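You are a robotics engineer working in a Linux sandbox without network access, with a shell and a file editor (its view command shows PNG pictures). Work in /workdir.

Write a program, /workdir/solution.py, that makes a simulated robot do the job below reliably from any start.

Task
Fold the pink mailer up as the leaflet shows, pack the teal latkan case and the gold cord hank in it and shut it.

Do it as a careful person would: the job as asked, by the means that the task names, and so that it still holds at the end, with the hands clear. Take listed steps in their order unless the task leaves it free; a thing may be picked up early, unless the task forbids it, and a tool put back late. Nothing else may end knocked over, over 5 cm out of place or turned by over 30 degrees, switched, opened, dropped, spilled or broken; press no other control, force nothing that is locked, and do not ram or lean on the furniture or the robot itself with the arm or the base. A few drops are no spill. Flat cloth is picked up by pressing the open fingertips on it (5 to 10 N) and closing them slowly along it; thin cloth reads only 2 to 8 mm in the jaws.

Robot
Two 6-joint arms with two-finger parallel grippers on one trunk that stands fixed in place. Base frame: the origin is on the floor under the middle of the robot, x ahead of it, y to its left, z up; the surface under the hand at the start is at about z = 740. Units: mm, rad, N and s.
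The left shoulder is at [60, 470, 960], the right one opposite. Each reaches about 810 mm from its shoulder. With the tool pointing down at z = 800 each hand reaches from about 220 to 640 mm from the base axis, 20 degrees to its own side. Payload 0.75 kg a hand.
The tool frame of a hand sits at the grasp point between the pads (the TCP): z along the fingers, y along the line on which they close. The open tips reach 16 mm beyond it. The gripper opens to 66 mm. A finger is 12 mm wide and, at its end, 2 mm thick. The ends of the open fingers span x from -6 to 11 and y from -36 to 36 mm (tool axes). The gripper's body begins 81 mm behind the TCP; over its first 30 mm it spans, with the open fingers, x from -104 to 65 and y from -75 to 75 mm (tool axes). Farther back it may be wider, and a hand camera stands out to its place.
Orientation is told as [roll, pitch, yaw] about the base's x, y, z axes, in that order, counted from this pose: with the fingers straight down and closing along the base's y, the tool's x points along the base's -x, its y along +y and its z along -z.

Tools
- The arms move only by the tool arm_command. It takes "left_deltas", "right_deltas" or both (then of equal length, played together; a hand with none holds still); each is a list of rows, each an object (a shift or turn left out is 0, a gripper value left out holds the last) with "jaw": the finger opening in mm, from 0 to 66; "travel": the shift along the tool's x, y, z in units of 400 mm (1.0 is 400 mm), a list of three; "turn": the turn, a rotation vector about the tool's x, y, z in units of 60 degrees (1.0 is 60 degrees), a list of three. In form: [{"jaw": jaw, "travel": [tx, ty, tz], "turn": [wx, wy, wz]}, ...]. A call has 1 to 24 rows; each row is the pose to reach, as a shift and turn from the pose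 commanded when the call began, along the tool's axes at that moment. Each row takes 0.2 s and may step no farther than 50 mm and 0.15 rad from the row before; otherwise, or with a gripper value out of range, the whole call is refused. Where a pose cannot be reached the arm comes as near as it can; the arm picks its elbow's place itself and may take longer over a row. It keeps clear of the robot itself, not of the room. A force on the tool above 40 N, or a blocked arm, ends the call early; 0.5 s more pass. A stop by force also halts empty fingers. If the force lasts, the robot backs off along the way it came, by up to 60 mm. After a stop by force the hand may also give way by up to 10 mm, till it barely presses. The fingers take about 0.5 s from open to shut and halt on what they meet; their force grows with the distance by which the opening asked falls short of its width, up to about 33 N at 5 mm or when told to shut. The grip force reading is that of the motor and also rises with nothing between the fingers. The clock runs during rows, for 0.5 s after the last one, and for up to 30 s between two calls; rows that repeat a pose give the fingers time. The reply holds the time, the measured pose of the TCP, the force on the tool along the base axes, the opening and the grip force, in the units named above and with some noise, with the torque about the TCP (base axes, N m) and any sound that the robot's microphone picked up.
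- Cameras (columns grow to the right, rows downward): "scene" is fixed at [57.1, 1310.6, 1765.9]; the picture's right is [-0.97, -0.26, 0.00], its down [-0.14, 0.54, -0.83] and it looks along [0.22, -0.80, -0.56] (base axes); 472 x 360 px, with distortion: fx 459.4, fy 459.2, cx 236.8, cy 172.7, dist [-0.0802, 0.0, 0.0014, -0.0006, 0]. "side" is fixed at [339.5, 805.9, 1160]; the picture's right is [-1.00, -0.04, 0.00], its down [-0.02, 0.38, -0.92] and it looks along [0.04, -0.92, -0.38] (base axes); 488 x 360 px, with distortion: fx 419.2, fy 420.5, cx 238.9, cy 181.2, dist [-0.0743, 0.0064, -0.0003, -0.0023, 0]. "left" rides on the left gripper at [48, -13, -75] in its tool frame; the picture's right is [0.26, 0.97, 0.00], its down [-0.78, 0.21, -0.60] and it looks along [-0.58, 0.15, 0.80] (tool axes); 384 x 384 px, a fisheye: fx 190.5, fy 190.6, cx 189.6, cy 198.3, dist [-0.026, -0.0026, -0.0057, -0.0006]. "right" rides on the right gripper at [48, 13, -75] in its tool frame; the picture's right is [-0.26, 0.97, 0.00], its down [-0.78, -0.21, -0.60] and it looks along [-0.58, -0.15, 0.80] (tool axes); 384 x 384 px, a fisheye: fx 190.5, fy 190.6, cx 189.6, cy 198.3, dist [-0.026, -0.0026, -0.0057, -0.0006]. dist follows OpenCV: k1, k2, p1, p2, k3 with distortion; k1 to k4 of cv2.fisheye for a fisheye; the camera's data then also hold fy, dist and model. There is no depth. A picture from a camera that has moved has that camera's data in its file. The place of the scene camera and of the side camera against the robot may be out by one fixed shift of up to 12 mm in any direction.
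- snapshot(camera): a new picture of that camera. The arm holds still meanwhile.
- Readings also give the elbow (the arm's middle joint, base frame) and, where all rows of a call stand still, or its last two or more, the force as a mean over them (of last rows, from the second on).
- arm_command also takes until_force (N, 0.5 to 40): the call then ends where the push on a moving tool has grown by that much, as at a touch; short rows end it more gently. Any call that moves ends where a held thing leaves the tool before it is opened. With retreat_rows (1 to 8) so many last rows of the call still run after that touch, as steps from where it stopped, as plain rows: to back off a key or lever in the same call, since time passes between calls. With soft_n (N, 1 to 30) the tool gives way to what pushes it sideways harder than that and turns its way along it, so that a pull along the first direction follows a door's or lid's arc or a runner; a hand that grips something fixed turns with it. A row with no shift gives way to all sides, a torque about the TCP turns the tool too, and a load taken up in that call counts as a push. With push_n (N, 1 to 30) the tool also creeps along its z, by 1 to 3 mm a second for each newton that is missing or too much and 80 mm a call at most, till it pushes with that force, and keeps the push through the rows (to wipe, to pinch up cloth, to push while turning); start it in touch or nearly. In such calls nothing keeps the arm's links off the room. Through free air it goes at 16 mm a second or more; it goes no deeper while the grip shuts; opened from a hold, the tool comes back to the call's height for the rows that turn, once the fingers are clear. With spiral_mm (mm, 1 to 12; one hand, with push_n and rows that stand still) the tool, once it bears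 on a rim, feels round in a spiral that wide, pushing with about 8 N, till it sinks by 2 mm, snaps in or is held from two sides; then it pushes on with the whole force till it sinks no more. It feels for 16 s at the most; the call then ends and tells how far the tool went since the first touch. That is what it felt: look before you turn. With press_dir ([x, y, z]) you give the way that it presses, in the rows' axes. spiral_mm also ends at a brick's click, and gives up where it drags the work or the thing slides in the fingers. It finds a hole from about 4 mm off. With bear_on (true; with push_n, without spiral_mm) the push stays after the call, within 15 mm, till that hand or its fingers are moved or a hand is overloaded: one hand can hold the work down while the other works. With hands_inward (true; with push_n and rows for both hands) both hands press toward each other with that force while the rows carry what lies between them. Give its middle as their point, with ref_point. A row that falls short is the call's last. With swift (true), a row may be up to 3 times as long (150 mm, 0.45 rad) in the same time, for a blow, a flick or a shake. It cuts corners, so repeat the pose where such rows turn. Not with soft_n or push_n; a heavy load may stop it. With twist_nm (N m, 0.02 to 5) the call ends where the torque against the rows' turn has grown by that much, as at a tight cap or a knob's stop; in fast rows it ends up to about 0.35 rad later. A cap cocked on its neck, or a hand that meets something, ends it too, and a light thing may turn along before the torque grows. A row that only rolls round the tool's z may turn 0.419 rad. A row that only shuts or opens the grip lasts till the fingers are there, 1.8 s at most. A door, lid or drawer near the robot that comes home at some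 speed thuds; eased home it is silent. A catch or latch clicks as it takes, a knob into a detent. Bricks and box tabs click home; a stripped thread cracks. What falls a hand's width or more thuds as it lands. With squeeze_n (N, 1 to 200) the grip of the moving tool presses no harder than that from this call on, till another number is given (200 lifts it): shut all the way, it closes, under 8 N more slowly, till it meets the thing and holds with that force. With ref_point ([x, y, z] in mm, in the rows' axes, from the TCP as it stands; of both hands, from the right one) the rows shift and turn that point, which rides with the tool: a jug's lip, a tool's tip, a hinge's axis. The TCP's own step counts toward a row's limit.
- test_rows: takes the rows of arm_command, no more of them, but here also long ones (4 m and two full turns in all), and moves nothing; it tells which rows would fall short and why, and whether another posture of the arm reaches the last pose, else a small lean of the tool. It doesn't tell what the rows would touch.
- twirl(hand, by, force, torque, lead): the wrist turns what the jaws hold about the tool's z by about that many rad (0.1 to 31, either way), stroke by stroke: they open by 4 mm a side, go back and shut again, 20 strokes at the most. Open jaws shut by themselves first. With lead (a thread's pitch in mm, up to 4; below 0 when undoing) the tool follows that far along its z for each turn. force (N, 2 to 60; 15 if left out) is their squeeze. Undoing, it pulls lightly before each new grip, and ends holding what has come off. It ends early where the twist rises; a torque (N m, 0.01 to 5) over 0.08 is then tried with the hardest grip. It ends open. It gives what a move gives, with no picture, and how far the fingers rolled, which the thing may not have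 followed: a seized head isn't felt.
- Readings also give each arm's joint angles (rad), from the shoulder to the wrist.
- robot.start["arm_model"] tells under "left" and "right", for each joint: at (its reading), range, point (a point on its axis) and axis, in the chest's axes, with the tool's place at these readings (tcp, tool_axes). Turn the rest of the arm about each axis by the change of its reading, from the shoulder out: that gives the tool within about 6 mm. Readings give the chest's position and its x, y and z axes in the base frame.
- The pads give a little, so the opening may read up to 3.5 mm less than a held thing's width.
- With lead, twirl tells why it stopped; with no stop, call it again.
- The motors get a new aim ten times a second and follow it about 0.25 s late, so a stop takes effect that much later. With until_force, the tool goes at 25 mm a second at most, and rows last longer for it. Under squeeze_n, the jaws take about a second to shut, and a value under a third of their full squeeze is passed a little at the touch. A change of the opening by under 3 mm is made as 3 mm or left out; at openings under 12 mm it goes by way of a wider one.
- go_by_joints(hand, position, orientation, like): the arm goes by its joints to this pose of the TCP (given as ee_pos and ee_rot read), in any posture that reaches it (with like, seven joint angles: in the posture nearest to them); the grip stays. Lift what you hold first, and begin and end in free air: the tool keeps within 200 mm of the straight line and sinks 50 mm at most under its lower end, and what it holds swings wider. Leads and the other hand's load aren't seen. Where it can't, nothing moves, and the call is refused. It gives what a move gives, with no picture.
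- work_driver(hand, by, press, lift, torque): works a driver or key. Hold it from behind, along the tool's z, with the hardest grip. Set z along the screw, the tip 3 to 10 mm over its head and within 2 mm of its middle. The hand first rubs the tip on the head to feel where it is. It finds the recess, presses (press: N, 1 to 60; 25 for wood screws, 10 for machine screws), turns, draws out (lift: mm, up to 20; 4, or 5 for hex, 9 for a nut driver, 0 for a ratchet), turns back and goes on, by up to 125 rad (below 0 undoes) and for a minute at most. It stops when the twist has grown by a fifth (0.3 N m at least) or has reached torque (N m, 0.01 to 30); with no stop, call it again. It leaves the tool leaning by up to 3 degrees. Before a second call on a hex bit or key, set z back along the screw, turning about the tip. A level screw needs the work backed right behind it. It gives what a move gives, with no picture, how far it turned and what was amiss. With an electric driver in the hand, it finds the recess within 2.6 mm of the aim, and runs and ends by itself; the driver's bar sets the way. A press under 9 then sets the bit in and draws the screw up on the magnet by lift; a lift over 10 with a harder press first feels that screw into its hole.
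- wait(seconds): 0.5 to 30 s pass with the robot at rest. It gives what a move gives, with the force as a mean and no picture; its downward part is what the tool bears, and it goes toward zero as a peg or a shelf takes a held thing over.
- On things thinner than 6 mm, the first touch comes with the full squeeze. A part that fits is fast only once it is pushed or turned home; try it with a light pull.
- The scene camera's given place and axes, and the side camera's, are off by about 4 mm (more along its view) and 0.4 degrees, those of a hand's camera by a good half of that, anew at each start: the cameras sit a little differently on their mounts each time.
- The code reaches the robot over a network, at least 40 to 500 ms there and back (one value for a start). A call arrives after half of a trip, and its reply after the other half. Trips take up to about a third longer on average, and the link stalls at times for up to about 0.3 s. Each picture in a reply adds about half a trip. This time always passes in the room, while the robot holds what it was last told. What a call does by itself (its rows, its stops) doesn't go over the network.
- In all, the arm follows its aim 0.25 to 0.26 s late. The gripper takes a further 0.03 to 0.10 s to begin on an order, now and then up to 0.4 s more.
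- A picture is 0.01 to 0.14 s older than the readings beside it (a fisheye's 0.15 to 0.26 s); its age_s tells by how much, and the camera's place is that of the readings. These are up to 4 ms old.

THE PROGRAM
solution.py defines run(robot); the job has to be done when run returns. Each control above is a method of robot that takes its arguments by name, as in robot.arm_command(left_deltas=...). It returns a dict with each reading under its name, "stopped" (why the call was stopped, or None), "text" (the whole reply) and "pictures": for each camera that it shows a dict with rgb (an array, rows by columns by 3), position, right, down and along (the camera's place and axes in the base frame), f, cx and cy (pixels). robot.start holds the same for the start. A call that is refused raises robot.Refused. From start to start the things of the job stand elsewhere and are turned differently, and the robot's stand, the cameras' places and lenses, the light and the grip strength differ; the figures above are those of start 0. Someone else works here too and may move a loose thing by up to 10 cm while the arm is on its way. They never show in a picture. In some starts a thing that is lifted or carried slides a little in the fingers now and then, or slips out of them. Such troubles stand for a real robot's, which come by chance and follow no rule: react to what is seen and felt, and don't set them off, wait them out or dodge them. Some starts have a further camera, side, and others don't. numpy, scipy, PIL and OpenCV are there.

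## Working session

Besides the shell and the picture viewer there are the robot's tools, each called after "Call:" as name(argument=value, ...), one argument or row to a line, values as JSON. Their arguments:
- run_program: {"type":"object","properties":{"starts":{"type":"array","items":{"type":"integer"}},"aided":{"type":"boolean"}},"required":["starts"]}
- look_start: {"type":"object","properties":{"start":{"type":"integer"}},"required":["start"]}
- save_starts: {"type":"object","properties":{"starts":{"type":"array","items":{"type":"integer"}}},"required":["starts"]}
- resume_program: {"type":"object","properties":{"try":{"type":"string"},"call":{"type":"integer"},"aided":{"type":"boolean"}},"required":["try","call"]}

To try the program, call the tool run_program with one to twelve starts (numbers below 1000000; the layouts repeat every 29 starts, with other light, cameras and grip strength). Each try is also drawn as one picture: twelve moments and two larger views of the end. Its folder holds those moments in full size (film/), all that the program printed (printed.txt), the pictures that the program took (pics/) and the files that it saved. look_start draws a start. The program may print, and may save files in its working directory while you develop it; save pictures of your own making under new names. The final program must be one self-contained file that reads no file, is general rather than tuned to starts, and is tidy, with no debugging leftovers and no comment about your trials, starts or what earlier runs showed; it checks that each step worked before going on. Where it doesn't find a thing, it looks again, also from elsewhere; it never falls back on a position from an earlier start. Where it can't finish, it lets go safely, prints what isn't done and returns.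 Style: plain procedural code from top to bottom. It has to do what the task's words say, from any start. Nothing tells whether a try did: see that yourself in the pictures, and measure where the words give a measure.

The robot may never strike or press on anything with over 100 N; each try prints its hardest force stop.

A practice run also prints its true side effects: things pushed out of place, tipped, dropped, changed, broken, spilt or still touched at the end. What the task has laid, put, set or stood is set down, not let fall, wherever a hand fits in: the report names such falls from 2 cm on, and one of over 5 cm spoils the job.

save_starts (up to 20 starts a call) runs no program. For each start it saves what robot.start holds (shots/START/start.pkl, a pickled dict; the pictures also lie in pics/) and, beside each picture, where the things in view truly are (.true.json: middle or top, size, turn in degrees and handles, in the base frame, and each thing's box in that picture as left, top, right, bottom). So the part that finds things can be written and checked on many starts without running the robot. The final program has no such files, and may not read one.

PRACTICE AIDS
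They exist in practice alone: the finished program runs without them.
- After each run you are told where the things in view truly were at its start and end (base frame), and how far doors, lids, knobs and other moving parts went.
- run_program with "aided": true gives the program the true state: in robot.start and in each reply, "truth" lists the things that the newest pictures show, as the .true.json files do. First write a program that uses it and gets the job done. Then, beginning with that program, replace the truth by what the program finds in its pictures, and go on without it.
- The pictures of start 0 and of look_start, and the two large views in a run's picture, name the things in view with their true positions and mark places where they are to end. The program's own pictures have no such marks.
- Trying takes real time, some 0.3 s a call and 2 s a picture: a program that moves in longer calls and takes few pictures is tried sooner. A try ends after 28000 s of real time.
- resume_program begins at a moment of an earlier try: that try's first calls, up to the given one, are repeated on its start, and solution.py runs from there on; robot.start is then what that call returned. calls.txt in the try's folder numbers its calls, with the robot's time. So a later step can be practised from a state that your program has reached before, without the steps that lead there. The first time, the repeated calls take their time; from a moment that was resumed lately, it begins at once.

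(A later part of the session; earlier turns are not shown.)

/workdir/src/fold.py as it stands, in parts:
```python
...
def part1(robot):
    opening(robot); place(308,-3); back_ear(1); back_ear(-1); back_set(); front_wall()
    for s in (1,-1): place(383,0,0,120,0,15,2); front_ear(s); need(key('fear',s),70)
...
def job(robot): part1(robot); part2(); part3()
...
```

```bash
cd /workdir && cat src/track.py src/calib.py src/items.py; cat lg.sh; ls
```

```text
from model import *
NAMES=list(PANELS); HINGES=NAMES[1:]
def family(n): return [n]+[m for k,p in PANELS.items() if p['parent']==n for m in family(k)]
MOVES=np.array([[k in family(n) for k in NAMES] for n in HINGES])
SHEET=np.full((460,420),-1,np.int16)
for i,p in enumerate(PANELS.values()): cv2.fillPoly(SHEET,[np.round((p['poly'][:,:2]+[125,230])*16).astype(np.int32)],i,shift=4)
def sheet(X): return SHEET[np.clip(np.round(X[...,1]+230).astype(int),0,459),np.clip(np.round(X[...,0]+125).astype(int),0,419)]
def rims(step=5):
    out=[]
    for i,p in enumerate(PANELS.values()):
        Q=p['poly']; sg=np.sign(np.cross(Q,np.roll(Q,-1,0))[:,2].sum())
        for a,b in zip(Q,np.roll(Q,-1,0)):
            L=np.linalg.norm(b-a); k=max(1,int(L/step)); n=sg*np.cross((b-a)/L,[0,0,1])
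            out+=[(a+(b-a)*(j+.5)/k,n,i) for j in range(k)]
    X,N,I=map(np.array,zip(*out)); J=sheet(X+2*N); kin=np.array([j>=0 and (PANELS[NAMES[j]]['parent']==NAMES[i] or PANELS[NAMES[i]]['parent']==NAMES[j]) for i,j in zip(I,J)])
    return X,N,I,~kin
RX,RN,RI,FREE=rims()
def unit(v): return v/(np.linalg.norm(v,axis=-1,keepdims=True)+1e-9)
def dot(a,b): return (a*b).sum(-1)
def prepare(cam,c,R):
    im=cv2.GaussianBlur(cam['rgb'].astype(np.float32),(0,0),.8); br=im.max(2)
    dark=cv2.morphologyEx((br<.27*np.percentile(br,90)).astype(np.uint8),cv2.MORPH_OPEN,np.ones((4,4),np.uint8))
    return dict(cam=cam,c=c,R=R,pink=(im[...,0]*.6+im[...,2]*.4-im[...,1])/(br+20),light=np.log(br+20),clear=1-cv2.dilate(dark,np.ones((5,5),np.uint8)).astype(np.float32))
def stack(ang):
    F=frames(ang); return np.array([F[n][0] for n in NAMES]),np.array([F[n][1] for n in NAMES])
def first_hit(RS,TS,c,X):
    """for rays from c through the points X: how far along the nearest panel lies (1 = at the point)"""
    o=np.einsum('kji,kj->ki',RS,c-TS)[:,None]; d=(X-c)@RS; t=-o[...,2]/(d[...,2]+1e-9)
    on=(sheet(o+np.clip(t,-9,9)[...,None]*d)==np.arange(len(NAMES))[:,None])&(t>0)
    return np.where(on,t,np.inf).min(0)
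def local(v,b):
    RB=rv([0,0,b[2]]); return RB.T@(v['c']-[b[0],b[1],b[3]]),RB.T@v['R']
def edges(v,b,RS,TS,pick=slice(None)):
    """the model's edges that this view shows: points, outward directions, panels, and which stand against the background"""
    c,R=local(v,b); I=RI[pick]; Q=RS[I]; X=np.einsum('nij,nj->ni',Q,RX[pick])+TS[I]; n=np.einsum('nij,nj->ni',Q,RN[pick]); m=Q[:,:,2]
    d=X-c; far=np.linalg.norm(d,axis=1); d=d/far[:,None]; w=np.cross(np.cross(n,m),d); span=np.linalg.norm(w,axis=1); w=unit(w)*np.sign(dot(w,n))[:,None]
    free=FREE[pick]; rim=X+HALF*m*np.where(free,-np.sign(dot(d,m))*(dot(d,n)>0),np.sign(dot(w,m)))[:,None]; gap=(1+far/80)[:,None]
    outer=np.isinf(np.minimum(first_hit(RS,TS,c,rim+w*gap),first_hit(RS,TS,c,rim+w*.8)))
    seen=np.minimum(first_hit(RS,TS,c,X+w*gap),first_hit(RS,TS,c,X-w*gap))>1-12/far
    outer&=~free|(np.abs(dot(d,m))>.12); ok=(outer|(seen&free))&(d@R[:,2]>.45)&(span>.3)
    return np.where(outer[:,None],rim,X)[ok],w[ok],I[ok],outer[ok]
def pixels(v,b,X,w):
    c,R=local(v,b); f=lambda X:lens(v['cam'],(X-c)@R); p=f(X); t=unit(f(X+np.cross(w,unit(X-c)))-p); n=np.c_[t[:,1],-t[:,0]]; k=dot(f(X+w)-p,n)
    return p,n*np.sign(k)[:,None],np.abs(k)
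def contrast(v,p,n,outer,s):
    """edge strength (0 to about 1) at offsets s along the normals, and where the view is clear"""
    Q=p[:,None]+s[:,None]*n[:,None]; h=1.5*n[:,None]
    dp=samp(v['pink'],Q-h)-samp(v['pink'],Q+h); dl=samp(v['light'],Q-h)-samp(v['light'],Q+h)
    clear=samp(v['clear'],Q)>.9
    return np.where(outer[:,None],dp/.13,np.hypot(dp/.1,dl/.3))*clear,clear
def support(views,b,ang,pick):
    RS,TS=stack(ang); total=0
    for v in views:
        X,w,I,outer=edges(v,b,RS,TS,pick)
        if not len(X): continue
        p,n,k=pixels(v,b,X,w); g,clear=contrast(v,p,n,outer,np.arange(-1.5,1.6,.75)); ok=clear.all(1)
        bare=samp(v['pink'],(p-4*n)[None])[0]<.06
        total+=((np.clip(g.max(1),0,1)-.4-.5*bare)*ok).sum()
    return total
def scan(views,b,ang,name,values,guess):
    pick=np.isin(RI,[NAMES.index(n) for n in family(name)])
    return max(values,key=lambda a:support(views,b,{**ang,name:a},pick)-abs(a-guess)/30)
def search(views,b,ang,reach,turn,step):
    """the shift and turn that best lays the model's outline on the pink"""
    RS,TS=stack(ang); g=np.arange(-reach,reach+1,step); S=np.array([(x,y,0) for x in g for y in g]); T=np.arange(-turn,turn+1e-6,step/150); score=np.zeros((len(T),len(S)))
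    for v in views:
        X,w,I,outer=edges(v,b,RS,TS); X,w=X[outer][::2],w[outer][::2]; c,R=local(v,b)
        if not len(X): continue
        mask=cv2.GaussianBlur(np.clip((v['pink']-.05)/.1,0,1)*v['clear']+.5*(1-v['clear']),(0,0),step/4)-.5
        for i,t in enumerate(T):
            for sg in (1,-1): score[i]+=sg*samp(mask,lens(v['cam'],((X-sg*step*w)@rv([0,0,t]).T+S[:,None]-c)@R)).sum(1)
    i,j=np.unravel_index((score-.03*np.linalg.norm(S,axis=1)).argmax(),score.shape)
    return b+np.r_[(rv([0,0,b[2]])@S[j])[:2],T[i],0]
def refine(views,b,ang,slack,ranges):
    b=b.copy(); a0=np.array([ang[n] for n in HINGES]); a=a0.copy(); stiff=np.r_[.01,.01,.01,np.array([slack[n] for n in HINGES],float)**-2]
    for Wd in ranges:
        RS,TS=stack(dict(zip(HINGES,a))); J=[];E=[];K=[];asked=0
        axis=np.array([RS[i+1]@PANELS[n]['axis'] for i,n in enumerate(HINGES)]); pivot=np.array([RS[i+1]@PANELS[n]['pivot']+TS[i+1] for i,n in enumerate(HINGES)])
        for v in views:
            X,w,I,outer=edges(v,b,RS,TS)
            if not len(X): continue
            p,n,k=pixels(v,b,X,w); s=np.arange(-Wd,Wd+.01,.25); g,clear=contrast(v,p,n,outer,s)
            i=(g*np.exp(-.5*(s/Wd)**2)).argmax(1); use=(g[np.arange(len(i)),i]>.45)&clear[:,len(s)//2]; asked+=(clear.all(1)&outer).sum()
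            arm=np.cross(axis[:,None],X-pivot[:,None])*MOVES[:,I,None]
            J.append((np.c_[w[:,:2],np.cross(X,w)[:,2]*np.pi/180,dot(arm,w).T*np.pi/180]*k[:,None])[use]); E.append(s[i][use]); K.append(np.where(outer,1,.25)[use])
        J,E,K=np.vstack(J),np.concatenate(E),np.concatenate(K); x=np.zeros(len(stiff))
        for it in range(5):
            wt=K/(1+((E-J@x)/(.3+Wd/5))**2)/(1+Wd/2)**2
            x=np.linalg.solve(J.T@(J*wt[:,None])+np.diag(stiff),J.T@(wt*E)-stiff*np.r_[0,0,0,a-a0])
        b[:3]+=np.r_[(rv([0,0,b[2]])@[x[0],x[1],0])[:2],np.radians(x[2])]; a+=x[3:]
    return b,dict(zip(HINGES,a)),((np.abs(E-J@x)<1.5)&(K==1)).sum()/max(asked,30)
def track(views,b,ang,expect,reach=24):
    ang={**ang,**expect}; slack={n:12 if n in expect else 3 if abs(ang[n])>6 else .7 for n in HINGES}
    b=search(views,b,ang,reach,min(reach/130,.5),6 if reach<40 else 12); b,_,fit=refine(views,b,ang,slack,(8,5))
    for n in expect: ang[n]=scan(views,b,ang,n,range(0,150,3),expect[n])
    return refine(views,b,ang,slack,(5,3,2,2))
from motion import *
from track import *
def finger_edges(jaw):
    X=[];T=[]
    for sg in (1,-1):
        for a,b,t0,t1,n,o in (((-1.5,0,17),(-25.7,6.8,-49),.06,.9,14,1),((8,0,17),(-1.5,0,17),.3,.7,4,1),((8,2.4,17),(17.45,21.7,-29),.1,.6,10,-1)):
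            a,b=[(np.array(p)+[0,jaw/2,0])*[1,sg,1] for p in (a,b)]
            for t in np.linspace(t0,t1,n): X.append(a+(b-a)*t);T.append((b-a)/np.linalg.norm(b-a)*sg*o)
    return np.array(X),np.array(T)
def see_fingers(cam,jaw,c,R,Wd):
    X,T=finger_edges(jaw); p=lens(cam,(X-c)@R); t=unit(lens(cam,(X+T-c)@R)-p); n=np.c_[t[:,1],-t[:,0]]
    im=cv2.GaussianBlur(cam['rgb'].max(2).astype(np.float32),(0,0),.6); b=samp(im,p[:,None]+np.arange(-Wd-1,Wd+1.01,.125)[:,None]*n[:,None])
    g=(b[:,:-16]-b[:,16:])*(b[:,16:]<80); u=g.max(1)>35
    return X[u],n[u],(dot(p,n)-Wd+g.argmax(1)*.125)[u]
def see_blank(v,b,Wd):
    X,w,I,o=edges(v,b,*stack({})); X,w=X[o],w[o]
    if not len(X): return X,X[:,:2],X[:,0]
    p,n,k=pixels(v,b,X,w); s=np.arange(-Wd,Wd+.01,.25); g,clear=contrast(v,p,n,o[o],s); i=g.argmax(1); u=(g.max(1)>.5)&clear[:,len(s)//2]&(i>0)&(i<len(s)-1)
    return X[u],n[u],(dot(p,n)+s[i])[u]
def mount(h,y):
    c,R=W[h]['given']; return c+y[6:9],rv(y[9:12]/200)@R
def eye(h,q,y=None):
    p,R=fk(W[h],q+(W[h]['off'] if y is None else y[:6]/200)); c,Rc=W[h]['mount'] if y is None else mount(h,y); return p+R@c,R@Rc
def boxframe(b): return np.array([b[0],b[1],b[3]]),rv([0,0,b[2]])
TIPS=np.array([(a,b,17) for a in (-1.5,8) for b in (-2.4,2.4)])
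def bundle(views,b,touches=(),ranges=(24,16,10,6,4,3)):
    x=np.r_[b*[1,1,200,1],W['left']['fix'],W['right']['fix']]; x0=np.r_[x[:3],741.4,np.zeros(24)]; sig=np.r_[30,30,30,2,np.tile([6]*6+[2.5]*3+[1.5]*3,2)]
    own=lambda x,h:x[4:].reshape(2,12)[HANDS.index(h)]; V=[prepare(cam,None,None) for h,q,cam,j in views]
    for Wd in ranges:
        obs=[]
        for v,(h,q,cam,j) in zip(V,views):
            v['c'],v['R']=eye(h,q,own(x,h)); obs.append((see_blank(v,x[:4]/[1,1,200,1],Wd),see_fingers(cam,j,*mount(h,own(x,h)),min(Wd,14))))
        def res(x):
            o,RB=boxframe(x[:4]/[1,1,200,1]); out=[]
            for (h,q,cam,j),((X,n,tg),(Xf,nf,tf)) in zip(views,obs):
                c,R=eye(h,q,own(x,h)); out.append(dot(lens(cam,(X@RB.T+o-c)@R),n)-tg)
                c,R=mount(h,own(x,h)); out.append(dot(lens(cam,(Xf-c)@R),nf)-tf)
            for h,q in touches:
                p,R=fk(W[h],q+own(x,h)[:6]/200); out.append(np.full(150,(p+TIPS@R.T)[:,2].min()-x[3]-HALF+.6))
            return np.concatenate(out)
        for it in range(3):
            e=res(x); J=np.array([res(x+v)-e for v in np.eye(len(x))*.05]).T/.05; w=1/(1+(e/(Wd/5))**2)/(Wd/2)**2
            x=x-np.linalg.solve(J.T@(J*w[:,None])+np.diag(sig**-2.),J.T@(w*e)+(x-x0)/sig**2)
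    for h in HANDS: W[h].update(fix=own(x,h),off=own(x,h)[:6]/200,mount=mount(h,own(x,h)))
    W['box']=x[:4]/[1,1,200,1]
    return np.median(np.abs(e)),(np.abs(e)<1).sum()/len(views)
def eyes_begin():
    for h in HANDS:
        a=W[h]; c,Rc=campose(W['robot'].start['pictures'][h]); p,R=fk(a,a['at']); a['given']=a['mount']=(R.T@(c-p),R.T@Rc); a['fix']=np.zeros(12)
def find_blank(views):
    b=search(views,np.array([330,0,0,741.4]),{},196,1.2,14); return search(views,b,{},28,.14,7)
from calib import *
CASE=dict(name='teal latkan case',length=125,height=18,shown=125,hue=(75,100),side=1)
HANK=dict(name='gold cord hank',length=100,height=15,shown=72,hue=(14,32),side=-1)
def to_plane(v,px,z):
    cam=v['cam']; K=np.array([[cam['f'],0,cam['cx']],[0,cam['fy'],cam['cy']],[0,0,1]])
    n=cv2.fisheye.undistortPoints(px.reshape(-1,1,2).astype(float),K,np.array(cam['dist'],float)).reshape(-1,2)
    d=np.c_[n,np.ones(len(n))]@v['R'].T; return v['c'][:2]+d[:,:2]*(z-v['c'][2])/np.minimum(d[:,2:],-.05)
def blobs(v,item,z):
    hsv=cv2.cvtColor(cv2.GaussianBlur(v['cam']['rgb'],(0,0),.8),cv2.COLOR_RGB2HSV)
    mask=cv2.morphologyEx(cv2.inRange(hsv,(item['hue'][0],105,40),(item['hue'][1],255,255)),cv2.MORPH_CLOSE,np.ones((5,5),np.uint8)); out=[]
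    for c in cv2.findContours(mask,cv2.RETR_EXTERNAL,cv2.CHAIN_APPROX_NONE)[0]:
        if len(c)<25: continue
        (x,y),(a,b),t=cv2.minAreaRect(to_plane(v,c,z+.6*item['height']).astype(np.float32))
        if a>b: a,b,t=b,a,t+90
        out.append((abs(a-48)/12+abs(b-item['shown'])/20,x,y,t,a,b))
    return sorted(out)
#!/bin/bash
# lg.sh RUNDIRGLOB [regex]
grep -v -E '^\s*$|^  File|^    [a-z^~]|Traceback' runs/$1*/log.txt | sed -E "s/'[a-z_]+': //g; s/  +/ /g; s/\[ /[/g" | grep -E "${2:-.}" | cut -c1-${3:-200}
an1.py
an10.py
an11.py
an12.py
an2.py
an3.py
an4.py
an5.py
an6.py
an7.py
an8.py
an9.py
cal18.pkl
dry.py
film.py
lg.sh
pair.py
parts.py
pics
reach.py
runs
shots
shots.py
show.py
solution.py
src
src_087
st
start0
tt.py
util.py
v
```

```bash
cd /workdir && nproc && free -g
```

```text
2
               total        used        free      shared  buff/cache   available
Mem:               3           0           3           0           0           3
Swap:              0           0           0
```

Call:
run_program(
  starts=[18,5,21,10],
  aided=true,
)

```text
start 18: the program ran to its end; ended at 554 s after 230 calls; force stops 0; side effects: none; picture: runs/093_start18/film.png
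truly, at the start (base frame, mm): pink mailer middle [314.0, 49.0, 741.0], turned -91.0 degrees; teal latkan case middle [396.0, 345.0, 749.0], turned 25.0 degrees; pink mailer inside top [318.0, 49.0, 743.0], turned -91.0 degrees; gold cord hank middle [410.0, -287.0, 748.0], turned -156.0 degrees; pink mailer left back ear middle [404.0, 162.0, 741.0], turned to 0.0 degrees (shut 90.0, open 0.0); pink mailer left outer wall middle [317.0, 174.0, 741.0], turned to -0.0 degrees (shut 90.0, open 0.0); pink mailer left wall top middle [318.0, 209.0, 741.0], turned to 0.0 degrees (shut 90.0, open 0.0); pink mailer left inner wall middle [319.0, 243.0, 741.0], turned to 0.0 degrees (shut 90.0, open 0.0); pink mailer left lid wing middle [492.0, 150.0, 741.0], turned to 0.0 degrees (shut 90.0, open 0.0); pink mailer back wall middle [402.0, 47.0, 741.0], turned to -0.0 degrees (shut 90.0, open 0.0); pink mailer left front ear middle [231.0, 166.0, 741.0], turned to -0.0 degrees (shut 90.0, open 0.0); pink mailer lid middle [489.0, 45.0, 741.0], turned to -0.0 degrees (shut 90.0, open 0.0); pink mailer right outer wall middle [311.0, -76.0, 741.0], turned to -0.0 degrees (shut 90.0, open 0.0); pink mailer right wall top middle [310.0, -111.0, 741.0], turned to 0.0 degrees (shut 90.0, open 0.0); pink mailer right front ear middle [225.0, -64.0, 741.0], turned to -0.0 degrees (shut 90.0, open 0.0); pink mailer right inner wall middle [309.0, -145.0, 741.0], turned to 0.0 degrees (shut 90.0, open 0.0)
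truly, at the end (base frame, mm): pink mailer middle [369.0, 12.0, 741.0], turned -91.0 degrees; teal latkan case middle [396.0, 345.0, 749.0], turned 25.0 degrees; pink mailer inside top [373.0, 12.0, 743.0], turned -91.0 degrees; gold cord hank middle [412.0, -320.0, 748.0], turned -91.0 degrees; pink mailer left inner wall middle [371.0, 206.0, 742.0], turned to 1.7 degrees (shut 90.0, open 0.0); pink mailer right inner wall middle [367.0, -182.0, 742.0], turned to -0.3 degrees (shut 90.0, open 0.0); pink mailer left wall top middle [371.0, 172.0, 742.0], turned to -1.6 degrees (shut 90.0, open 0.0); pink mailer right wall top middle [367.0, -148.0, 742.0], turned to -1.0 degrees (shut 90.0, open 0.0); pink mailer left outer wall middle [370.0, 137.0, 742.0], turned to 0.2 degrees (shut 90.0, open 0.0); pink mailer right outer wall middle [367.0, -113.0, 742.0], turned to 0.7 degrees (shut 90.0, open 0.0); pink mailer left front ear middle [336.0, 103.0, 773.0], turned to 88.0 degrees (shut 90.0, open 0.0); pink mailer left back ear middle [432.0, 103.0, 780.0], turned to 84.6 degrees (shut 90.0, open 0.0); pink mailer right front ear middle [334.0, -79.0, 773.0], turned to 87.4 degrees (shut 90.0, open 0.0); pink mailer right back ear middle [430.0, -82.0, 780.0], turned to 83.2 degrees (shut 90.0, open 0.0); pink mailer left lid wing middle [515.0, 115.0, 820.0], turned to -1.4 degrees (shut 90.0, open 0.0); pink mailer right lid wing middle [512.0, -95.0, 820.0], turned to 0.1 degrees (shut 90.0, open 0.0)
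truly, parts that move: pink mailer left back ear turns from 90 (shut) to 0 (open) degrees: 0 at the start, 0 to 172 on the way, 84.6 at the end; pink mailer left outer wall turns from 90 (shut) to 0 (open) degrees: -0 at the start, -0 to 1 on the way, 0.2 at the end; pink mailer left wall top turns from 90 (shut) to 0 (open) degrees: 0 at the start, -1.6 to 0.1 on the way, -1.6 at the end; pink mailer left inner wall turns from 90 (shut) to 0 (open) degrees: 0 at the start, 0 to 1.7 on the way, 1.7 at the end; pink mailer left lid wing turns from 90 (shut) to 0 (open) degrees: 0 at the start, -1.4 to 0.1 on the way, -1.4 at the end; pink mailer back wall turns from 90 (shut) to 0 (open) degrees: -0 at the start, -0 to 88.5 on the way, 42.5 at the end; pink mailer left front ear turns from 90 (shut) to 0 (open) degrees: -0 at the start, -21.5 to 147.9 on the way, 88 at the end; pink mailer lid turns from 90 (shut) to 0 (open) degrees: -0 at the start, -1.4 to -0 on the way, -0.8 at the end
FAILED 230 Failed('innerL is -0.4578606039973465') ['part2', 'set_tops', 'need'] 828

start 5: the program ran to its end; ended at 969 s after 445 calls; force stops 0; side effects: none; picture: runs/093_start5/film.png
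truly, at the start (base frame, mm): pink mailer middle [389.0, -73.0, 741.0], turned -121.0 degrees; teal latkan case middle [433.0, 301.0, 749.0], turned -83.0 degrees; pink mailer inside top [393.0, -75.0, 743.0], turned -121.0 degrees; gold cord hank middle [448.0, -388.0, 748.0], turned 42.0 degrees; pink mailer right lid wing middle [485.0, -254.0, 741.0], turned to 0.0 degrees (shut 90.0, open 0.0); pink mailer right back ear middle [404.0, -216.0, 741.0], turned to 0.0 degrees (shut 90.0, open 0.0); pink mailer left front ear middle [374.0, 70.0, 741.0], turned to -0.0 degrees (shut 90.0, open 0.0); pink mailer front wall middle [314.0, -28.0, 741.0], turned to 0.0 degrees (shut 90.0, open 0.0); pink mailer left outer wall middle [454.0, 34.0, 741.0], turned to -0.0 degrees (shut 90.0, open 0.0); pink mailer tuck flap middle [610.0, -206.0, 741.0], turned to -0.0 degrees (shut 90.0, open 0.0); pink mailer lid middle [539.0, -163.0, 741.0], turned to -0.0 degrees (shut 90.0, open 0.0); pink mailer left wall top middle [472.0, 64.0, 741.0], turned to 0.0 degrees (shut 90.0, open 0.0); pink mailer left inner wall middle [489.0, 93.0, 741.0], turned to 0.0 degrees (shut 90.0, open 0.0); pink mailer right inner wall middle [289.0, -240.0, 741.0], turned to 0.0 degrees (shut 90.0, open 0.0); pink mailer right wall top middle [307.0, -210.0, 741.0], turned to 0.0 degrees (shut 90.0, open 0.0); pink mailer right outer wall middle [325.0, -180.0, 741.0], turned to -0.0 degrees (shut 90.0, open 0.0)
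truly, at the end (base frame, mm): pink mailer middle [341.0, 12.0, 741.0], turned -94.0 degrees; teal latkan case middle [367.0, 21.0, 752.0], turned 176.0 degrees; pink mailer inside top [345.0, 12.0, 743.0], turned -94.0 degrees; gold cord hank middle [366.0, 10.0, 769.0], turned 174.0 degrees; pink mailer right wall top middle [334.0, -78.0, 805.0], turned to 84.9 degrees (shut 90.0, open 0.0); pink mailer left wall top middle [348.0, 102.0, 805.0], turned to 88.4 degrees (shut 90.0, open 0.0); pink mailer left lid wing middle [348.0, 94.0, 780.0], turned to 89.1 degrees (shut 90.0, open 0.0); pink mailer right lid wing middle [335.0, -68.0, 780.0], turned to 94.0 degrees (shut 90.0, open 0.0); pink mailer right outer wall middle [334.0, -81.0, 773.0], turned to 89.6 degrees (shut 90.0, open 0.0); pink mailer left outer wall middle [348.0, 105.0, 773.0], turned to 89.6 degrees (shut 90.0, open 0.0); pink mailer right inner wall middle [334.0, -74.0, 774.0], turned to 94.4 degrees (shut 90.0, open 0.0); pink mailer left inner wall middle [348.0, 99.0, 774.0], turned to 91.7 degrees (shut 90.0, open 0.0); pink mailer left back ear middle [379.0, 100.0, 771.0], turned to 89.5 degrees (shut 90.0, open 0.0); pink mailer right back ear middle [365.0, -80.0, 771.0], turned to 89.5 degrees (shut 90.0, open 0.0); pink mailer right front ear middle [302.0, -75.0, 772.0], turned to 89.5 degrees (shut 90.0, open 0.0); pink mailer left front ear middle [316.0, 104.0, 772.0], turned to 89.5 degrees (shut 90.0, open 0.0)
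truly, parts that move: pink mailer right lid wing turns from 90 (shut) to 0 (open) degrees: 0 at the start, 0 to 157.1 on the way, 94 at the end; pink mailer right back ear turns from 90 (shut) to 0 (open) degrees: 0 at the start, 0 to 172 on the way, 89.5 at the end; pink mailer left front ear turns from 90 (shut) to 0 (open) degrees: -0 at the start, -24.7 to 148.2 on the way, 89.5 at the end; pink mailer front wall turns from 90 (shut) to 0 (open) degrees: 0 at the start, 0 to 145.3 on the way, 89.2 at the end; pink mailer left outer wall turns from 90 (shut) to 0 (open) degrees: -0 at the start, -0 to 90.4 on the way, 89.6 at the end; pink mailer tuck flap turns from 90 (shut) to 0 (open) degrees: -0 at the start, -0.1 to 148.2 on the way, 89.1 at the end; pink mailer lid turns from 90 (shut) to 0 (open) degrees: -0 at the start, -5.3 to 91.2 on the way, 90.6 at the end; pink mailer left wall top turns from 90 (shut) to 0 (open) degrees: 0 at the start, 0 to 125.9 on the way, 88.4 at the end
DONE 445 4 1554

start 21: the program ran to its end; ended at 45 s after 47 calls; force stops 0; side effects: none; picture: runs/093_start21/film.png
truly, at the start (base frame, mm): pink mailer middle [292.0, -138.0, 741.0], turned -67.0 degrees; teal latkan case middle [387.0, 219.0, 749.0], turned 153.0 degrees; pink mailer inside top [296.0, -137.0, 743.0], turned -67.0 degrees; gold cord hank middle [421.0, -425.0, 748.0], turned -1.0 degrees; pink mailer left back ear middle [327.0, 1.0, 741.0], turned to 0.0 degrees (shut 90.0, open 0.0); pink mailer left outer wall middle [243.0, -23.0, 741.0], turned to -0.0 degrees (shut 90.0, open 0.0); pink mailer left wall top middle [230.0, 9.0, 741.0], turned to 0.0 degrees (shut 90.0, open 0.0); pink mailer left inner wall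 middle [216.0, 40.0, 741.0], turned to 0.0 degrees (shut 90.0, open 0.0); pink mailer back wall middle [373.0, -104.0, 741.0], turned to -0.0 degrees (shut 90.0, open 0.0); pink mailer left lid wing middle [412.0, 27.0, 741.0], turned to 0.0 degrees (shut 90.0, open 0.0); pink mailer left front ear middle [167.0, -66.0, 741.0], turned to -0.0 degrees (shut 90.0, open 0.0); pink mailer right inner wall middle [368.0, -317.0, 741.0], turned to 0.0 degrees (shut 90.0, open 0.0); pink mailer right wall top middle [354.0, -286.0, 741.0], turned to 0.0 degrees (shut 90.0, open 0.0); pink mailer lid middle [453.0, -71.0, 741.0], turned to -0.0 degrees (shut 90.0, open 0.0); pink mailer front wall middle [211.0, -173.0, 741.0], turned to 0.0 degrees (shut 90.0, open 0.0); pink mailer right outer wall middle [341.0, -254.0, 741.0], turned to -0.0 degrees (shut 90.0, open 0.0)
truly, at the end (base frame, mm): pink mailer middle [292.0, -138.0, 741.0], turned -67.0 degrees; teal latkan case middle [387.0, 219.0, 749.0], turned 153.0 degrees; pink mailer inside top [296.0, -137.0, 743.0], turned -67.0 degrees; gold cord hank middle [421.0, -425.0, 748.0], turned -1.0 degrees; pink mailer right outer wall middle [341.0, -254.0, 741.0], turned to -0.0 degrees (shut 90.0, open 0.0); pink mailer right wall top middle [354.0, -286.0, 741.0], turned to 0.0 degrees (shut 90.0, open 0.0); pink mailer right back ear middle [417.0, -211.0, 741.0], turned to 0.0 degrees (shut 90.0, open 0.0); pink mailer right front ear middle [257.0, -278.0, 741.0], turned to -0.0 degrees (shut 90.0, open 0.0); pink mailer back wall middle [373.0, -104.0, 741.0], turned to -0.0 degrees (shut 90.0, open 0.0); pink mailer right inner wall middle [368.0, -317.0, 741.0], turned to 0.0 degrees (shut 90.0, open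 0.0); pink mailer front wall middle [211.0, -173.0, 741.0], turned to 0.0 degrees (shut 90.0, open 0.0); pink mailer right lid wing middle [494.0, -167.0, 741.0], turned to 0.0 degrees (shut 90.0, open 0.0); pink mailer lid middle [453.0, -71.0, 741.0], turned to -0.0 degrees (shut 90.0, open 0.0); pink mailer left outer wall middle [243.0, -23.0, 741.0], turned to -0.0 degrees (shut 90.0, open 0.0); pink mailer left back ear middle [327.0, 1.0, 741.0], turned to 0.0 degrees (shut 90.0, open 0.0); pink mailer left front ear middle [167.0, -66.0, 741.0], turned to -0.0 degrees (shut 90.0, open 0.0)
truly, parts that move: pink mailer left back ear turns from 90 (shut) to 0 (open) degrees: 0 at the start, 0 to 0 on the way, 0 at the end; pink mailer left outer wall turns from 90 (shut) to 0 (open) degrees: -0 at the start, -0 to -0 on the way, -0 at the end; pink mailer left wall top turns from 90 (shut) to 0 (open) degrees: 0 at the start, 0 to 0 on the way, 0 at the end; pink mailer left inner wall turns from 90 (shut) to 0 (open) degrees: 0 at the start, 0 to 0 on the way, 0 at the end; pink mailer back wall turns from 90 (shut) to 0 (open) degrees: -0 at the start, -0 to -0 on the way, -0 at the end; pink mailer left lid wing turns from 90 (shut) to 0 (open) degrees: 0 at the start, 0 to 0 on the way, 0 at the end; pink mailer left front ear turns from 90 (shut) to 0 (open) degrees: -0 at the start, -0 to -0 on the way, -0 at the end; pink mailer right inner wall turns from 90 (shut) to 0 (open) degrees: 0 at the start, 0 to 0 on the way, 0 at the end
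FAILED 47 Failed('the teal latkan case is not found') ['part1', 'opening', 'clear_item', 'find_item'] 51

start 10: the program ran to its end; ended at 42 s after 44 calls; force stops 0; side effects: none; picture: runs/093_start10/film.png
truly, at the start (base frame, mm): pink mailer middle [270.0, -23.0, 741.0], turned -92.0 degrees; teal latkan case middle [337.0, 325.0, 749.0], turned 169.0 degrees; pink mailer inside top [274.0, -23.0, 743.0], turned -92.0 degrees; gold cord hank middle [378.0, -316.0, 748.0], turned 30.0 degrees; pink mailer right back ear middle [352.0, -141.0, 741.0], turned to 0.0 degrees (shut 90.0, open 0.0); pink mailer right outer wall middle [265.0, -148.0, 741.0], turned to -0.0 degrees (shut 90.0, open 0.0); pink mailer right wall top middle [263.0, -182.0, 741.0], turned to 0.0 degrees (shut 90.0, open 0.0); pink mailer right inner wall middle [262.0, -217.0, 741.0], turned to 0.0 degrees (shut 90.0, open 0.0); pink mailer back wall middle [358.0, -26.0, 741.0], turned to -0.0 degrees (shut 90.0, open 0.0); pink mailer left inner wall middle [277.0, 171.0, 741.0], turned to 0.0 degrees (shut 90.0, open 0.0); pink mailer left wall top middle [276.0, 137.0, 741.0], turned to 0.0 degrees (shut 90.0, open 0.0); pink mailer right lid wing middle [440.0, -135.0, 741.0], turned to 0.0 degrees (shut 90.0, open 0.0); pink mailer left back ear middle [361.0, 89.0, 741.0], turned to 0.0 degrees (shut 90.0, open 0.0); pink mailer left outer wall middle [275.0, 102.0, 741.0], turned to -0.0 degrees (shut 90.0, open 0.0); pink mailer right front ear middle [179.0, -134.0, 741.0], turned to -0.0 degrees (shut 90.0, open 0.0); pink mailer lid middle [444.0, -30.0, 741.0], turned to -0.0 degrees (shut 90.0, open 0.0)
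truly, at the end (base frame, mm): pink mailer middle [270.0, -23.0, 741.0], turned -92.0 degrees; teal latkan case middle [337.0, 325.0, 749.0], turned 169.0 degrees; pink mailer inside top [274.0, -23.0, 743.0], turned -92.0 degrees; gold cord hank middle [378.0, -316.0, 748.0], turned 30.0 degrees; pink mailer right back ear middle [352.0, -141.0, 741.0], turned to 0.0 degrees (shut 90.0, open 0.0); pink mailer right outer wall middle [265.0, -148.0, 741.0], turned to -0.0 degrees (shut 90.0, open 0.0); pink mailer right wall top middle [263.0, -182.0, 741.0], turned to 0.0 degrees (shut 90.0, open 0.0); pink mailer right inner wall middle [262.0, -217.0, 741.0], turned to 0.0 degrees (shut 90.0, open 0.0); pink mailer right lid wing middle [440.0, -135.0, 741.0], turned to 0.0 degrees (shut 90.0, open 0.0); pink mailer back wall middle [358.0, -26.0, 741.0], turned to -0.0 degrees (shut 90.0, open 0.0); pink mailer right front ear middle [179.0, -134.0, 741.0], turned to -0.0 degrees (shut 90.0, open 0.0); pink mailer lid middle [444.0, -30.0, 741.0], turned to -0.0 degrees (shut 90.0, open 0.0); pink mailer left inner wall middle [277.0, 171.0, 741.0], turned to 0.0 degrees (shut 90.0, open 0.0); pink mailer front wall middle [182.0, -19.0, 741.0], turned to 0.0 degrees (shut 90.0, open 0.0); pink mailer left wall top middle [276.0, 137.0, 741.0], turned to 0.0 degrees (shut 90.0, open 0.0); pink mailer left back ear middle [361.0, 89.0, 741.0], turned to 0.0 degrees (shut 90.0, open 0.0)
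truly, parts that move: pink mailer right back ear turns from 90 (shut) to 0 (open) degrees: 0 at the start, 0 to 0 on the way, 0 at the end; pink mailer right outer wall turns from 90 (shut) to 0 (open) degrees: -0 at the start, -0 to -0 on the way, -0 at the end; pink mailer right wall top turns from 90 (shut) to 0 (open) degrees: 0 at the start, 0 to 0 on the way, 0 at the end; pink mailer right inner wall turns from 90 (shut) to 0 (open) degrees: 0 at the start, 0 to 0 on the way, 0 at the end; pink mailer back wall turns from 90 (shut) to 0 (open) degrees: -0 at the start, -0 to -0 on the way, -0 at the end; pink mailer left inner wall turns from 90 (shut) to 0 (open) degrees: 0 at the start, 0 to 0 on the way, 0 at the end; pink mailer left wall top turns from 90 (shut) to 0 (open) degrees: 0 at the start, 0 to 0 on the way, 0 at the end; pink mailer right lid wing turns from 90 (shut) to 0 (open) degrees: 0 at the start, 0 to 0 on the way, 0 at the end
FAILED 44 Failed('the teal latkan case is not found') ['part1', 'opening', 'clear_item', 'find_item'] 48
```

```bash
cd /workdir; ./lg.sh 093_start21 . 200 | head -40; echo; ./lg.sh 093_start10 . 200 | head -30
```

```text
#0 found: box(292,-138,22.9) 
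bundle (np.float64(0.23166154880173906), np.float64(205.16666666666666)) [293.5 -142. 0.4 740.6]
delta [1.5 -3.8 0.7]
[(7.105565706888834, 376.1544494628906, 166.2729949951172, 61.829444885253906, 21.674936294555664, 26.763792037963867)]
[(5.6841552734375, 409.54132080078125, 244.78384399414062, 65.3322525024414, 33.965492248535156, 34.707740783691406)]
[(5.245618629455566, 411.60101318359375, 248.59243774414062, 154.00051879882812, 34.8339958190918, 42.030967712402344)]
[(4.519613965352376, 408.180908203125, 250.0172882080078, 154.40965270996094, 42.962432861328125, 43.003665924072266)]
[(8.189694595336913, 424.43780517578125, 268.9613342285156, 57.30247116088867, 4.367626190185547, 33.92673110961914)]
[(0.08168519337972005, 392.21148681640625, 218.142578125, 155.0343017578125, 48.2836799621582, 123.83909606933594)]
[(5.2669729868570965, 410.507080078125, 248.3498992919922, 157.4622573852539, 35.289955139160156, 40.84394836425781)]
[(4.5384459177653, 407.92852783203125, 249.8966064453125, 154.26438903808594, 42.809261322021484, 42.8823127746582)]
[(0.28233540852864586, 389.30938720703125, 216.54269409179688, 153.8975372314453, 45.787567138671875, 123.04067993164062)]
[(4.826942316691081, 408.3033752441406, 245.16099548339844, 154.00634002685547, 34.30538558959961, 51.2855110168457)]
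[(5.283294010162353, 419.4283752441406, 251.72320556640625, 0.6015514135360718, 30.928133010864258, 47.7872314453125)]
 ~^^^^
 ~~~~~^^^^^^^
 ~~~~~~~~~~^^^^
fold.Failed: the teal latkan case is not found
FAILED 47 Failed('the teal latkan case is not found') ['part1', 'opening', 'clear_item', 'find_item'] 51

#0 found: box(270,-23,-2.0) 
bundle (np.float64(0.23008100980855772), np.float64(211.33333333333334)) [265.7 -22.6 -0. 741.3]
delta [-4.3 0.4 1.3]
[(7.53321635723114, 355.0812683105469, 358.6245422363281, 176.6756134033203, 5.193719387054443, 45.679473876953125)]
[(1.6822782516479493, 335.9380798339844, 324.7917785644531, 176.21888732910156, 35.65579605102539, 111.92810821533203)]
[(7.418730290730794, 333.132080078125, 275.27423095703125, 171.93553924560547, 18.575759887695312, 25.665794372558594)]
[]
[(5.838939603169759, 334.33526611328125, 381.44268798828125, 110.96184158325195, 22.591354370117188, 50.56895065307617)]
[(6.91684668858846, 330.3695983886719, 275.07568359375, 79.3226318359375, 24.21784019470215, 26.299999237060547)]
[(5.852161661783854, 322.04351806640625, 275.7735900878906, 89.63135528564453, 27.21524429321289, 42.598026275634766)]
[(5.819287236531575, 319.11334228515625, 277.5307922363281, 81.83729553222656, 26.895111083984375, 43.78907012939453)]
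[(4.930564371744792, 321.4151611328125, 283.3575134277344, 81.63128662109375, 37.76091766357422, 43.45384979248047)]
[(5.867918459574382, 320.9205322265625, 275.5119934082031, 88.40558624267578, 27.058185577392578, 42.544654846191406)]
 ~^^^^
 ~~~~~^^^^^^^
 ~~~~~~~~~~^^^^
fold.Failed: the teal latkan case is not found
FAILED 44 Failed('the teal latkan case is not found') ['part1', 'opening', 'clear_item', 'find_item'] 48
```

```bash
cd /workdir && ./lg.sh 093_start18 . 210 | cut -c1-210
```

```text
#0 found: box(314,49,-1.0) 
bundle (np.float64(0.23690537780515797), np.float64(253.66666666666666)) [310.6 49.8 -0. 740.8]
delta [-3.9 0.5 1.1]
[(2.063330332438151, 417.407958984375, 329.64703369140625, 179.24282836914062, 39.46455383300781, 97.95913696289062)]
[(0.4000136693318685, 391.314453125, 344.58245849609375, 26.542360305786133, 43.73233413696289, 124.11250305175781)]
[(0.5639224370320638, 410.9122619628906, -282.9495849609375, 25.29689598083496, 43.33877182006836, 75.50973510742188)]
[(0.5437506357828776, 411.3282775878906, -283.31219482421875, 25.109220504760742, 43.1314697265625, 74.76079559326172)]
[(0.5029973347981771, 411.5347595214844, -283.79412841796875, 25.345094680786133, 44.070701599121094, 75.51111602783203)]
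#31 gripped: r tip[100.4 -331.7 3. ] e[-3. 1.2 -2. ] F[-2. -1.6 2.7] j45.3 box(314,49,-1.0) 
#32 moved: r tip[103.8 -366.4 6.5] e[1.6 2.5 1.5] F[-1.5 0.4 1.3] j45.3 box(314,49,-1.0) 
[(0.5201648076375325, 413.81304931640625, -317.39422607421875, 90.23352986574173, 43.512699127197266, 74.9244613647461)]
 see#40 fit 1.01 [1. 0.1 -0.5] 
#42 pulled: l tip[3.9 115.7 2.7] e[3.9 5.6 0.7] F[-2.1 11.4 19.3] j0.0 r tip[-0.4 -109.1 2.7] e[-0.4 0.8 0.7] F[0.3 6.3 9. ] j0.0 box(318,6,-1.8) 
 see#47 fit 1.03 [0.5 0.8 -0.1] 
bundle (np.float64(0.2406358832436979), np.float64(248.0)) [317.4 4.8 -0. 740.9]
#66 touch: l tip[0.2 111.2 1.2] e[0.2 1.3 -1.4] F[1.2 -3.7 16. ] j0.0 r tip[-0.9 -111. 2.3] e[-0.9 -1. -0.2] F[-1.6 0.8 17.8] j0.0 box(318,4,-1.5) 
bundle (np.float64(0.23809972509475585), np.float64(285.125)) [316.6 5.8 -0. 739.9]
delta [-1.9 1.3 0.6]
 see#71 fit 1.02 [0.4 0.6 0.1] 
#73 pulled: l tip[6.6 115.3 2.4] e[6.5 5.2 0.4] F[4.6 6.5 24.4] j0.0 r tip[0.7 -106.9 2.9] e[0.6 3. 0.9] F[4.5 6.5 5.9] j0.0 box(318,2,-1.5) 
 see#78 fit 1.03 [0.5 0.2 0.2] 
#80 pulled: l tip[5.2 114.2 2.6] e[5.1 4.2 0.7] F[5.7 1.1 10.3] j0.0 r tip[2. -107.4 2.6] e[1.8 2.5 0.6] F[6.3 4. 8.5] j0.0 box(314,-1,-1.4) 
 see#85 fit 1.03 [0.7 0.1 -0. ] 
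#87 hold: r tip[26. -47.2 3.5] e[-4. 0.9 0.7] F[-0.8 1. 24.6] j0.0 box(314,-2,-1.5) 
#89 lifted: l tip[79.9 115.9 37.1] e[-4.2 -2.9 -4. ] F[-2.4 3.2 -0.2] j30.0 r tip[26.2 -48. 3.3] e[-3.8 0.2 0.5] F[-1.9 -0.4 24.7] j0.0 box(314,-2,-1.9) bearL=5 
 see#93 fit 1.08 [0.3 0.4 -0.1] bearL*=5+1
#93 free: box(314,-2,-1.9) 
#95 lifted: l tip[80.3 118.8 33.7] e[-3.6 -0.1 -7.4] F[-1.3 4.3 -0.6] j30.3 r tip[27. -48.5 3.2] e[-3. -0.6 0.4] F[-2.4 -1.1 25.6] j0.0 box(315,-3,-2.4) bearL=52 
 see#99 fit 1.06 [0.4 0.9 -0.1] bearL*=17+0
#99 free: box(315,-3,-2.3) bearL=17 
#101 over: l tip[84.9 53.6 7.6] e[0.8 0.2 8.9] F[-10.8 17.1 21.6] j30.3 r tip[27.4 -48.4 3.1] e[-2. -1.4 0.4] F[-1.4 -3.3 28.1] j0.0 box(316,-3,-2.7) bearL=172 
 see#109 fit 1.02 [0.7 0.1 -0.1] bearL*=84+2
#111 hold: l tip[27.5 48.8 1.6] e[-2.4 0.9 -1.2] F[2.3 -1.5 25.3] j0.0 box(318,-4,-3.7) bearL=84 
#113 lifted: r tip[84.7 -123.3 39.8] e[0.6 -3.8 -1.2] F[-6.5 -11.5 8.8] j31.2 l tip[27.2 49.6 1.8] e[-2.7 1.7 -1. ] F[2.6 -0.4 25.7] j0.0 box(319,-3,-3.1) bearL=85 bearR=48 
 see#117 fit 0.99 [0.1 -0.3 0.4] bearR*=16-2
#117 free: box(319,-3,-3.1) bearR=16 
#119 over: r tip[86.5 -53. 8.2] e[2.4 0.3 9.5] F[-12.2 -17.9 23.3] j30.6 l tip[27.9 51.1 1.3] e[-2.1 2.9 -1.5] F[1.3 2.2 28.9] j0.0 box(320,-2,-2.2) bearR=172 
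 see#127 fit 1.05 [1.2 0.3 -0. ] bearR*=85+1
#129 pulled: l tip[5.8 113.7 2.6] e[5.6 3.7 0.6] F[6.8 -1.9 8.3] j0.0 r tip[3.3 -109.5 3.1] e[3.1 0.4 1.1] F[6.4 2.8 7.9] j0.0 box(315,-4,-1.3) bearR=85 
 see#134 fit 1.02 [0.6 0.4 -0. ] 
#135 hold: l tip[-9.4 45.5 3.6] e[-1.4 1.5 0.8] F[1.3 -3.1 20.7] j0.0 box(314,-6,-1.3) 
#137 gripped: r tip[82.8 -95.5 18.5] e[0.8 -1.4 -2.8] F[-7.2 -1.7 2.1] j1.8 box(314,-6,-1.5) bearR=77 
#138 raised: r tip[39. -95.4 29.8] e[2.1 -1.1 2.7] F[-0.5 -1.8 12.7] j1.8 l tip[-10.2 44.8 3.7] e[-2.1 0.8 0.9] F[0.7 -0.5 24.8] j0.0 box(313,-6,-1.9) back=88 bearR=79 
#142 left: box(313,-6,-1.9) back=45 bearR=83 lid=-1 
 see#148 fit 0.96 [1.1 0.8 0.1] back*=45+0
#148 set: box(313,-7,-2.0) wingL=-1 
#150 pulled: l tip[-10.3 103.9 2.6] e[-5.1 -1.2 0.6] F[-10.1 6.8 20.3] j0.0 r tip[-10.6 -103.3 3.3] e[-5.4 1.8 1.3] F[-12.2 -7.2 24.3] j0.0 box(380,-2,-0.6) back=43 
 see#155 fit 0.97 [1.3 0.9 -0.6] 
#160 pushed: l tip[-119.2 24.4 -0.4] e[-0.9 0.6 -0.3] F[-12.4 7. -1.6] j66.0 r tip[16.4 -16.7 2.9] e[-0.6 2.2 -0. ] F[7.6 2.6 25. ] j0.0 box(384,-2,-0.6) 
#161 lifted: l tip[-118.4 24.1 4.7] e[-0.8 0.5 -4.9] F[-8.3 0.4 -3.5] j66.0 box(384,-2,-0.7) front=4 
#162 rolled: l tip[-118.7 22.9 4.6] e[-1.2 -0.1 -3.1] F[-6.1 -4.1 -3.7] j66.0 box(384,-2,-0.7) front=6 
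#163 turned: l tip[-117.9 23.5 6.6] e[-1.2 0.5 -1.1] F[-11.5 7.5 0.7] j66.0 box(384,-2,-0.7) front=8 
#164 lifted: l tip[-116.3 24.1 13.8] e[-3.9 1. -9.4] F[-9.1 -2.4 -5.6] j66.0 r tip[16.5 -16.8 3.1] e[-0.5 2.1 0.3] F[8. 4.6 24.2] j0.0 box(384,-2,-0.9) front=15 
#165 lifted: l tip[-108.5 23.5 32.5] e[-8.4 0.5 -9.4] F[-8.7 1.5 -2.7] j66.0 r tip[16.7 -16.9 3.1] e[-0.3 2. 0.2] F[0.5 1.1 23.7] j0.0 box(384,-2,-0.9) front=33 
 see#169 fit 1.02 [-0.9 1. 0.1] front*=12-1
#169 free: box(384,-2,-0.9) front=12 
#170 let go: r tip[15.2 -29. 4.6] e[-1.7 -0.9 -7.4] F[-0.8 -0.9 -2.6] j0.0 box(386,-3,-0.9) 
#171 hold: r tip[18.1 -36.7 3.2] e[1. 0.2 0.4] F[11.6 6.3 26. ] j0.0 box(386,-4,-0.8) 
#172 sweep: l tip[-114.8 42.8 1.3] e[-6.3 0.4 -1.6] F[-6.9 6.8 1.4] j66.0 r tip[17.5 -36.5 3. ] e[0.4 0.5 0.2] F[9. 4.4 24.2] j0.0 box(385,-4,-0.7) front=13 
#173 sweep: l tip[-61. 39.9 42.7] e[2.8 -2. 1.1] F[-6.6 1.8 -3. ] j52.2 r tip[16.9 -37.3 2.8] e[-0.1 -0.3 0.1] F[10.2 5.5 27.4] j0.0 box(386,-4,-0.9) front=83 
#174 sweep: l tip[-24. 41.5 30.1] e[1.4 -0.2 2.4] F[-8.6 4.9 12.1] j30.6 r tip[18.2 -37.8 2.9] e[1.1 -0.8 0.1] F[10.3 6.4 25.3] j0.0 box(385,-4,-1.2) fearL=-8 fearR=-8 front=140 
#175 held: l tip[-21.6 41.4 27.5] e[3.7 -0.4 -0.2] F[-6.7 2.2 8.2] j30.6 box(385,-4,-1.3) fearL=-22 fearR=-22 front=144 
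 see#182 fit 1.00 [1.5 1.4 -0.2] fearL=-9+10 fearR=-9+10 front*=144-55
#182 front: box(384,-5,-1.0) fearL=-9 fearR=-9 
#184 hold: r tip[-21.5 -28.7 2.7] e[-1.4 1.3 -0.1] F[0.4 0.2 27.5] j0.0 box(385,-4,-1.2) front=86 
 near at #185 of 3 rows: {'r fing-front': (-5, 2)}
 near at #187 of 3 rows: {'r fing-front': (-3, 0)}
#187 half: l tip[-29.2 91.3 42.6] e[0.1 1. -1.3] F[-2.1 4.9 0.2] j55.2 box(384,-4,-1.3) fearL=102 front=82 
#188 pushed: l tip[-37.2 62.2 43. ] e[-1.7 0.2 -0.9] F[-4. 5.4 0.9] j25.2 r tip[-22.1 -28.7 2.9] e[-1.9 1.3 0.1] F[-4.8 -6.8 22.8] j0.0 box(384,-4,-0.9) fearL=147 front=85 
 see#196 fit 0.99 [1.4 0.9 -0.2] fearL*=88+2 fearR=-9+10 front=85+4
#196 free: box(386,-4,-1.0) fearL=88 
#198 hold: l tip[-23. 31.8 1.9] e[-2.9 1.8 -0.9] F[0.2 1.6 25.7] j0.0 box(386,-4,-1.3) front=86 
 near at #199 of 3 rows: {'l fing-front': (-5, 2)}
 near at #201 of 3 rows: {'l fing-front': (-4, 0)}
#201 half: r tip[-29.7 -91.2 42.6] e[-0.4 -1.1 -1.2] F[-3.3 -3.9 0.4] j55.5 box(386,-4,-1.3) fearR=100 front=82 
#202 pushed: r tip[-36.2 -62.9 42.2] e[-0.8 -0.9 -1.7] F[-4. -4.1 1.2] j25.5 l tip[-23.3 30.6 2.9] e[-3.1 0.7 0.1] F[-3.9 8. 21.5] j0.0 box(386,-4,-1.3) fearR=146 front=86 
 see#210 fit 1.07 [1.7 0.7 -0.1] fearR*=88+3 front=86+4
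#210 free: box(387,-5,-1.0) fearR=88 
#212 pulled: l tip[3.8 121. 2.7] e[3.6 1.1 0.7] F[7.2 -2.7 8.6] j0.0 r tip[5.4 -122.5 3.3] e[5.2 -2.6 1.3] F[7.1 1.2 8.7] j0.0 box(370,-0,-0.6) back=42 
 see#217 fit 0.88 [1.7 0.6 -0.5] 
#219 pulled: l tip[2.3 119.4 2.5] e[2.2 -0.5 0.5] F[6.7 -4.1 8.8] j0.0 r tip[6.5 -123.8 3.1] e[6.2 -3.9 1.1] F[6.7 0.8 9.7] j0.0 box(366,0,-0.6) 
 see#224 fit 0.97 [2.7 0.3 -0.5] 
#226 lifted: l tip[4.5 188.7 52.2] e[-1.5 -3.1 -1. ] F[-0.9 0.5 -1.6] j29.7 r tip[3.1 -175.3 52.4] e[-2.8 2.1 -3.9] F[-1.5 -0.7 -3.3] j29.7 box(369,12,-1.0) fearR=87 innerL=2 outerR=1 topL=-2 topR=-1 
 see#230 fit 0.93 [0.4 0.2 0.4] innerL*=2-2 innerR*=-0-1
#230 free: box(369,12,-1.0) 
 ~^^^^
 ~~~~~^^
 ~~~~~~~~^^
 ^^^^^^^^^^^^^^^^^^^^^^^^^^^^^^^^^^^^^^
fold.Failed: innerL is -0.4578606039973465
FAILED 230 Failed('innerL is -0.4578606039973465') ['part2', 'set_tops', 'need'] 828
```

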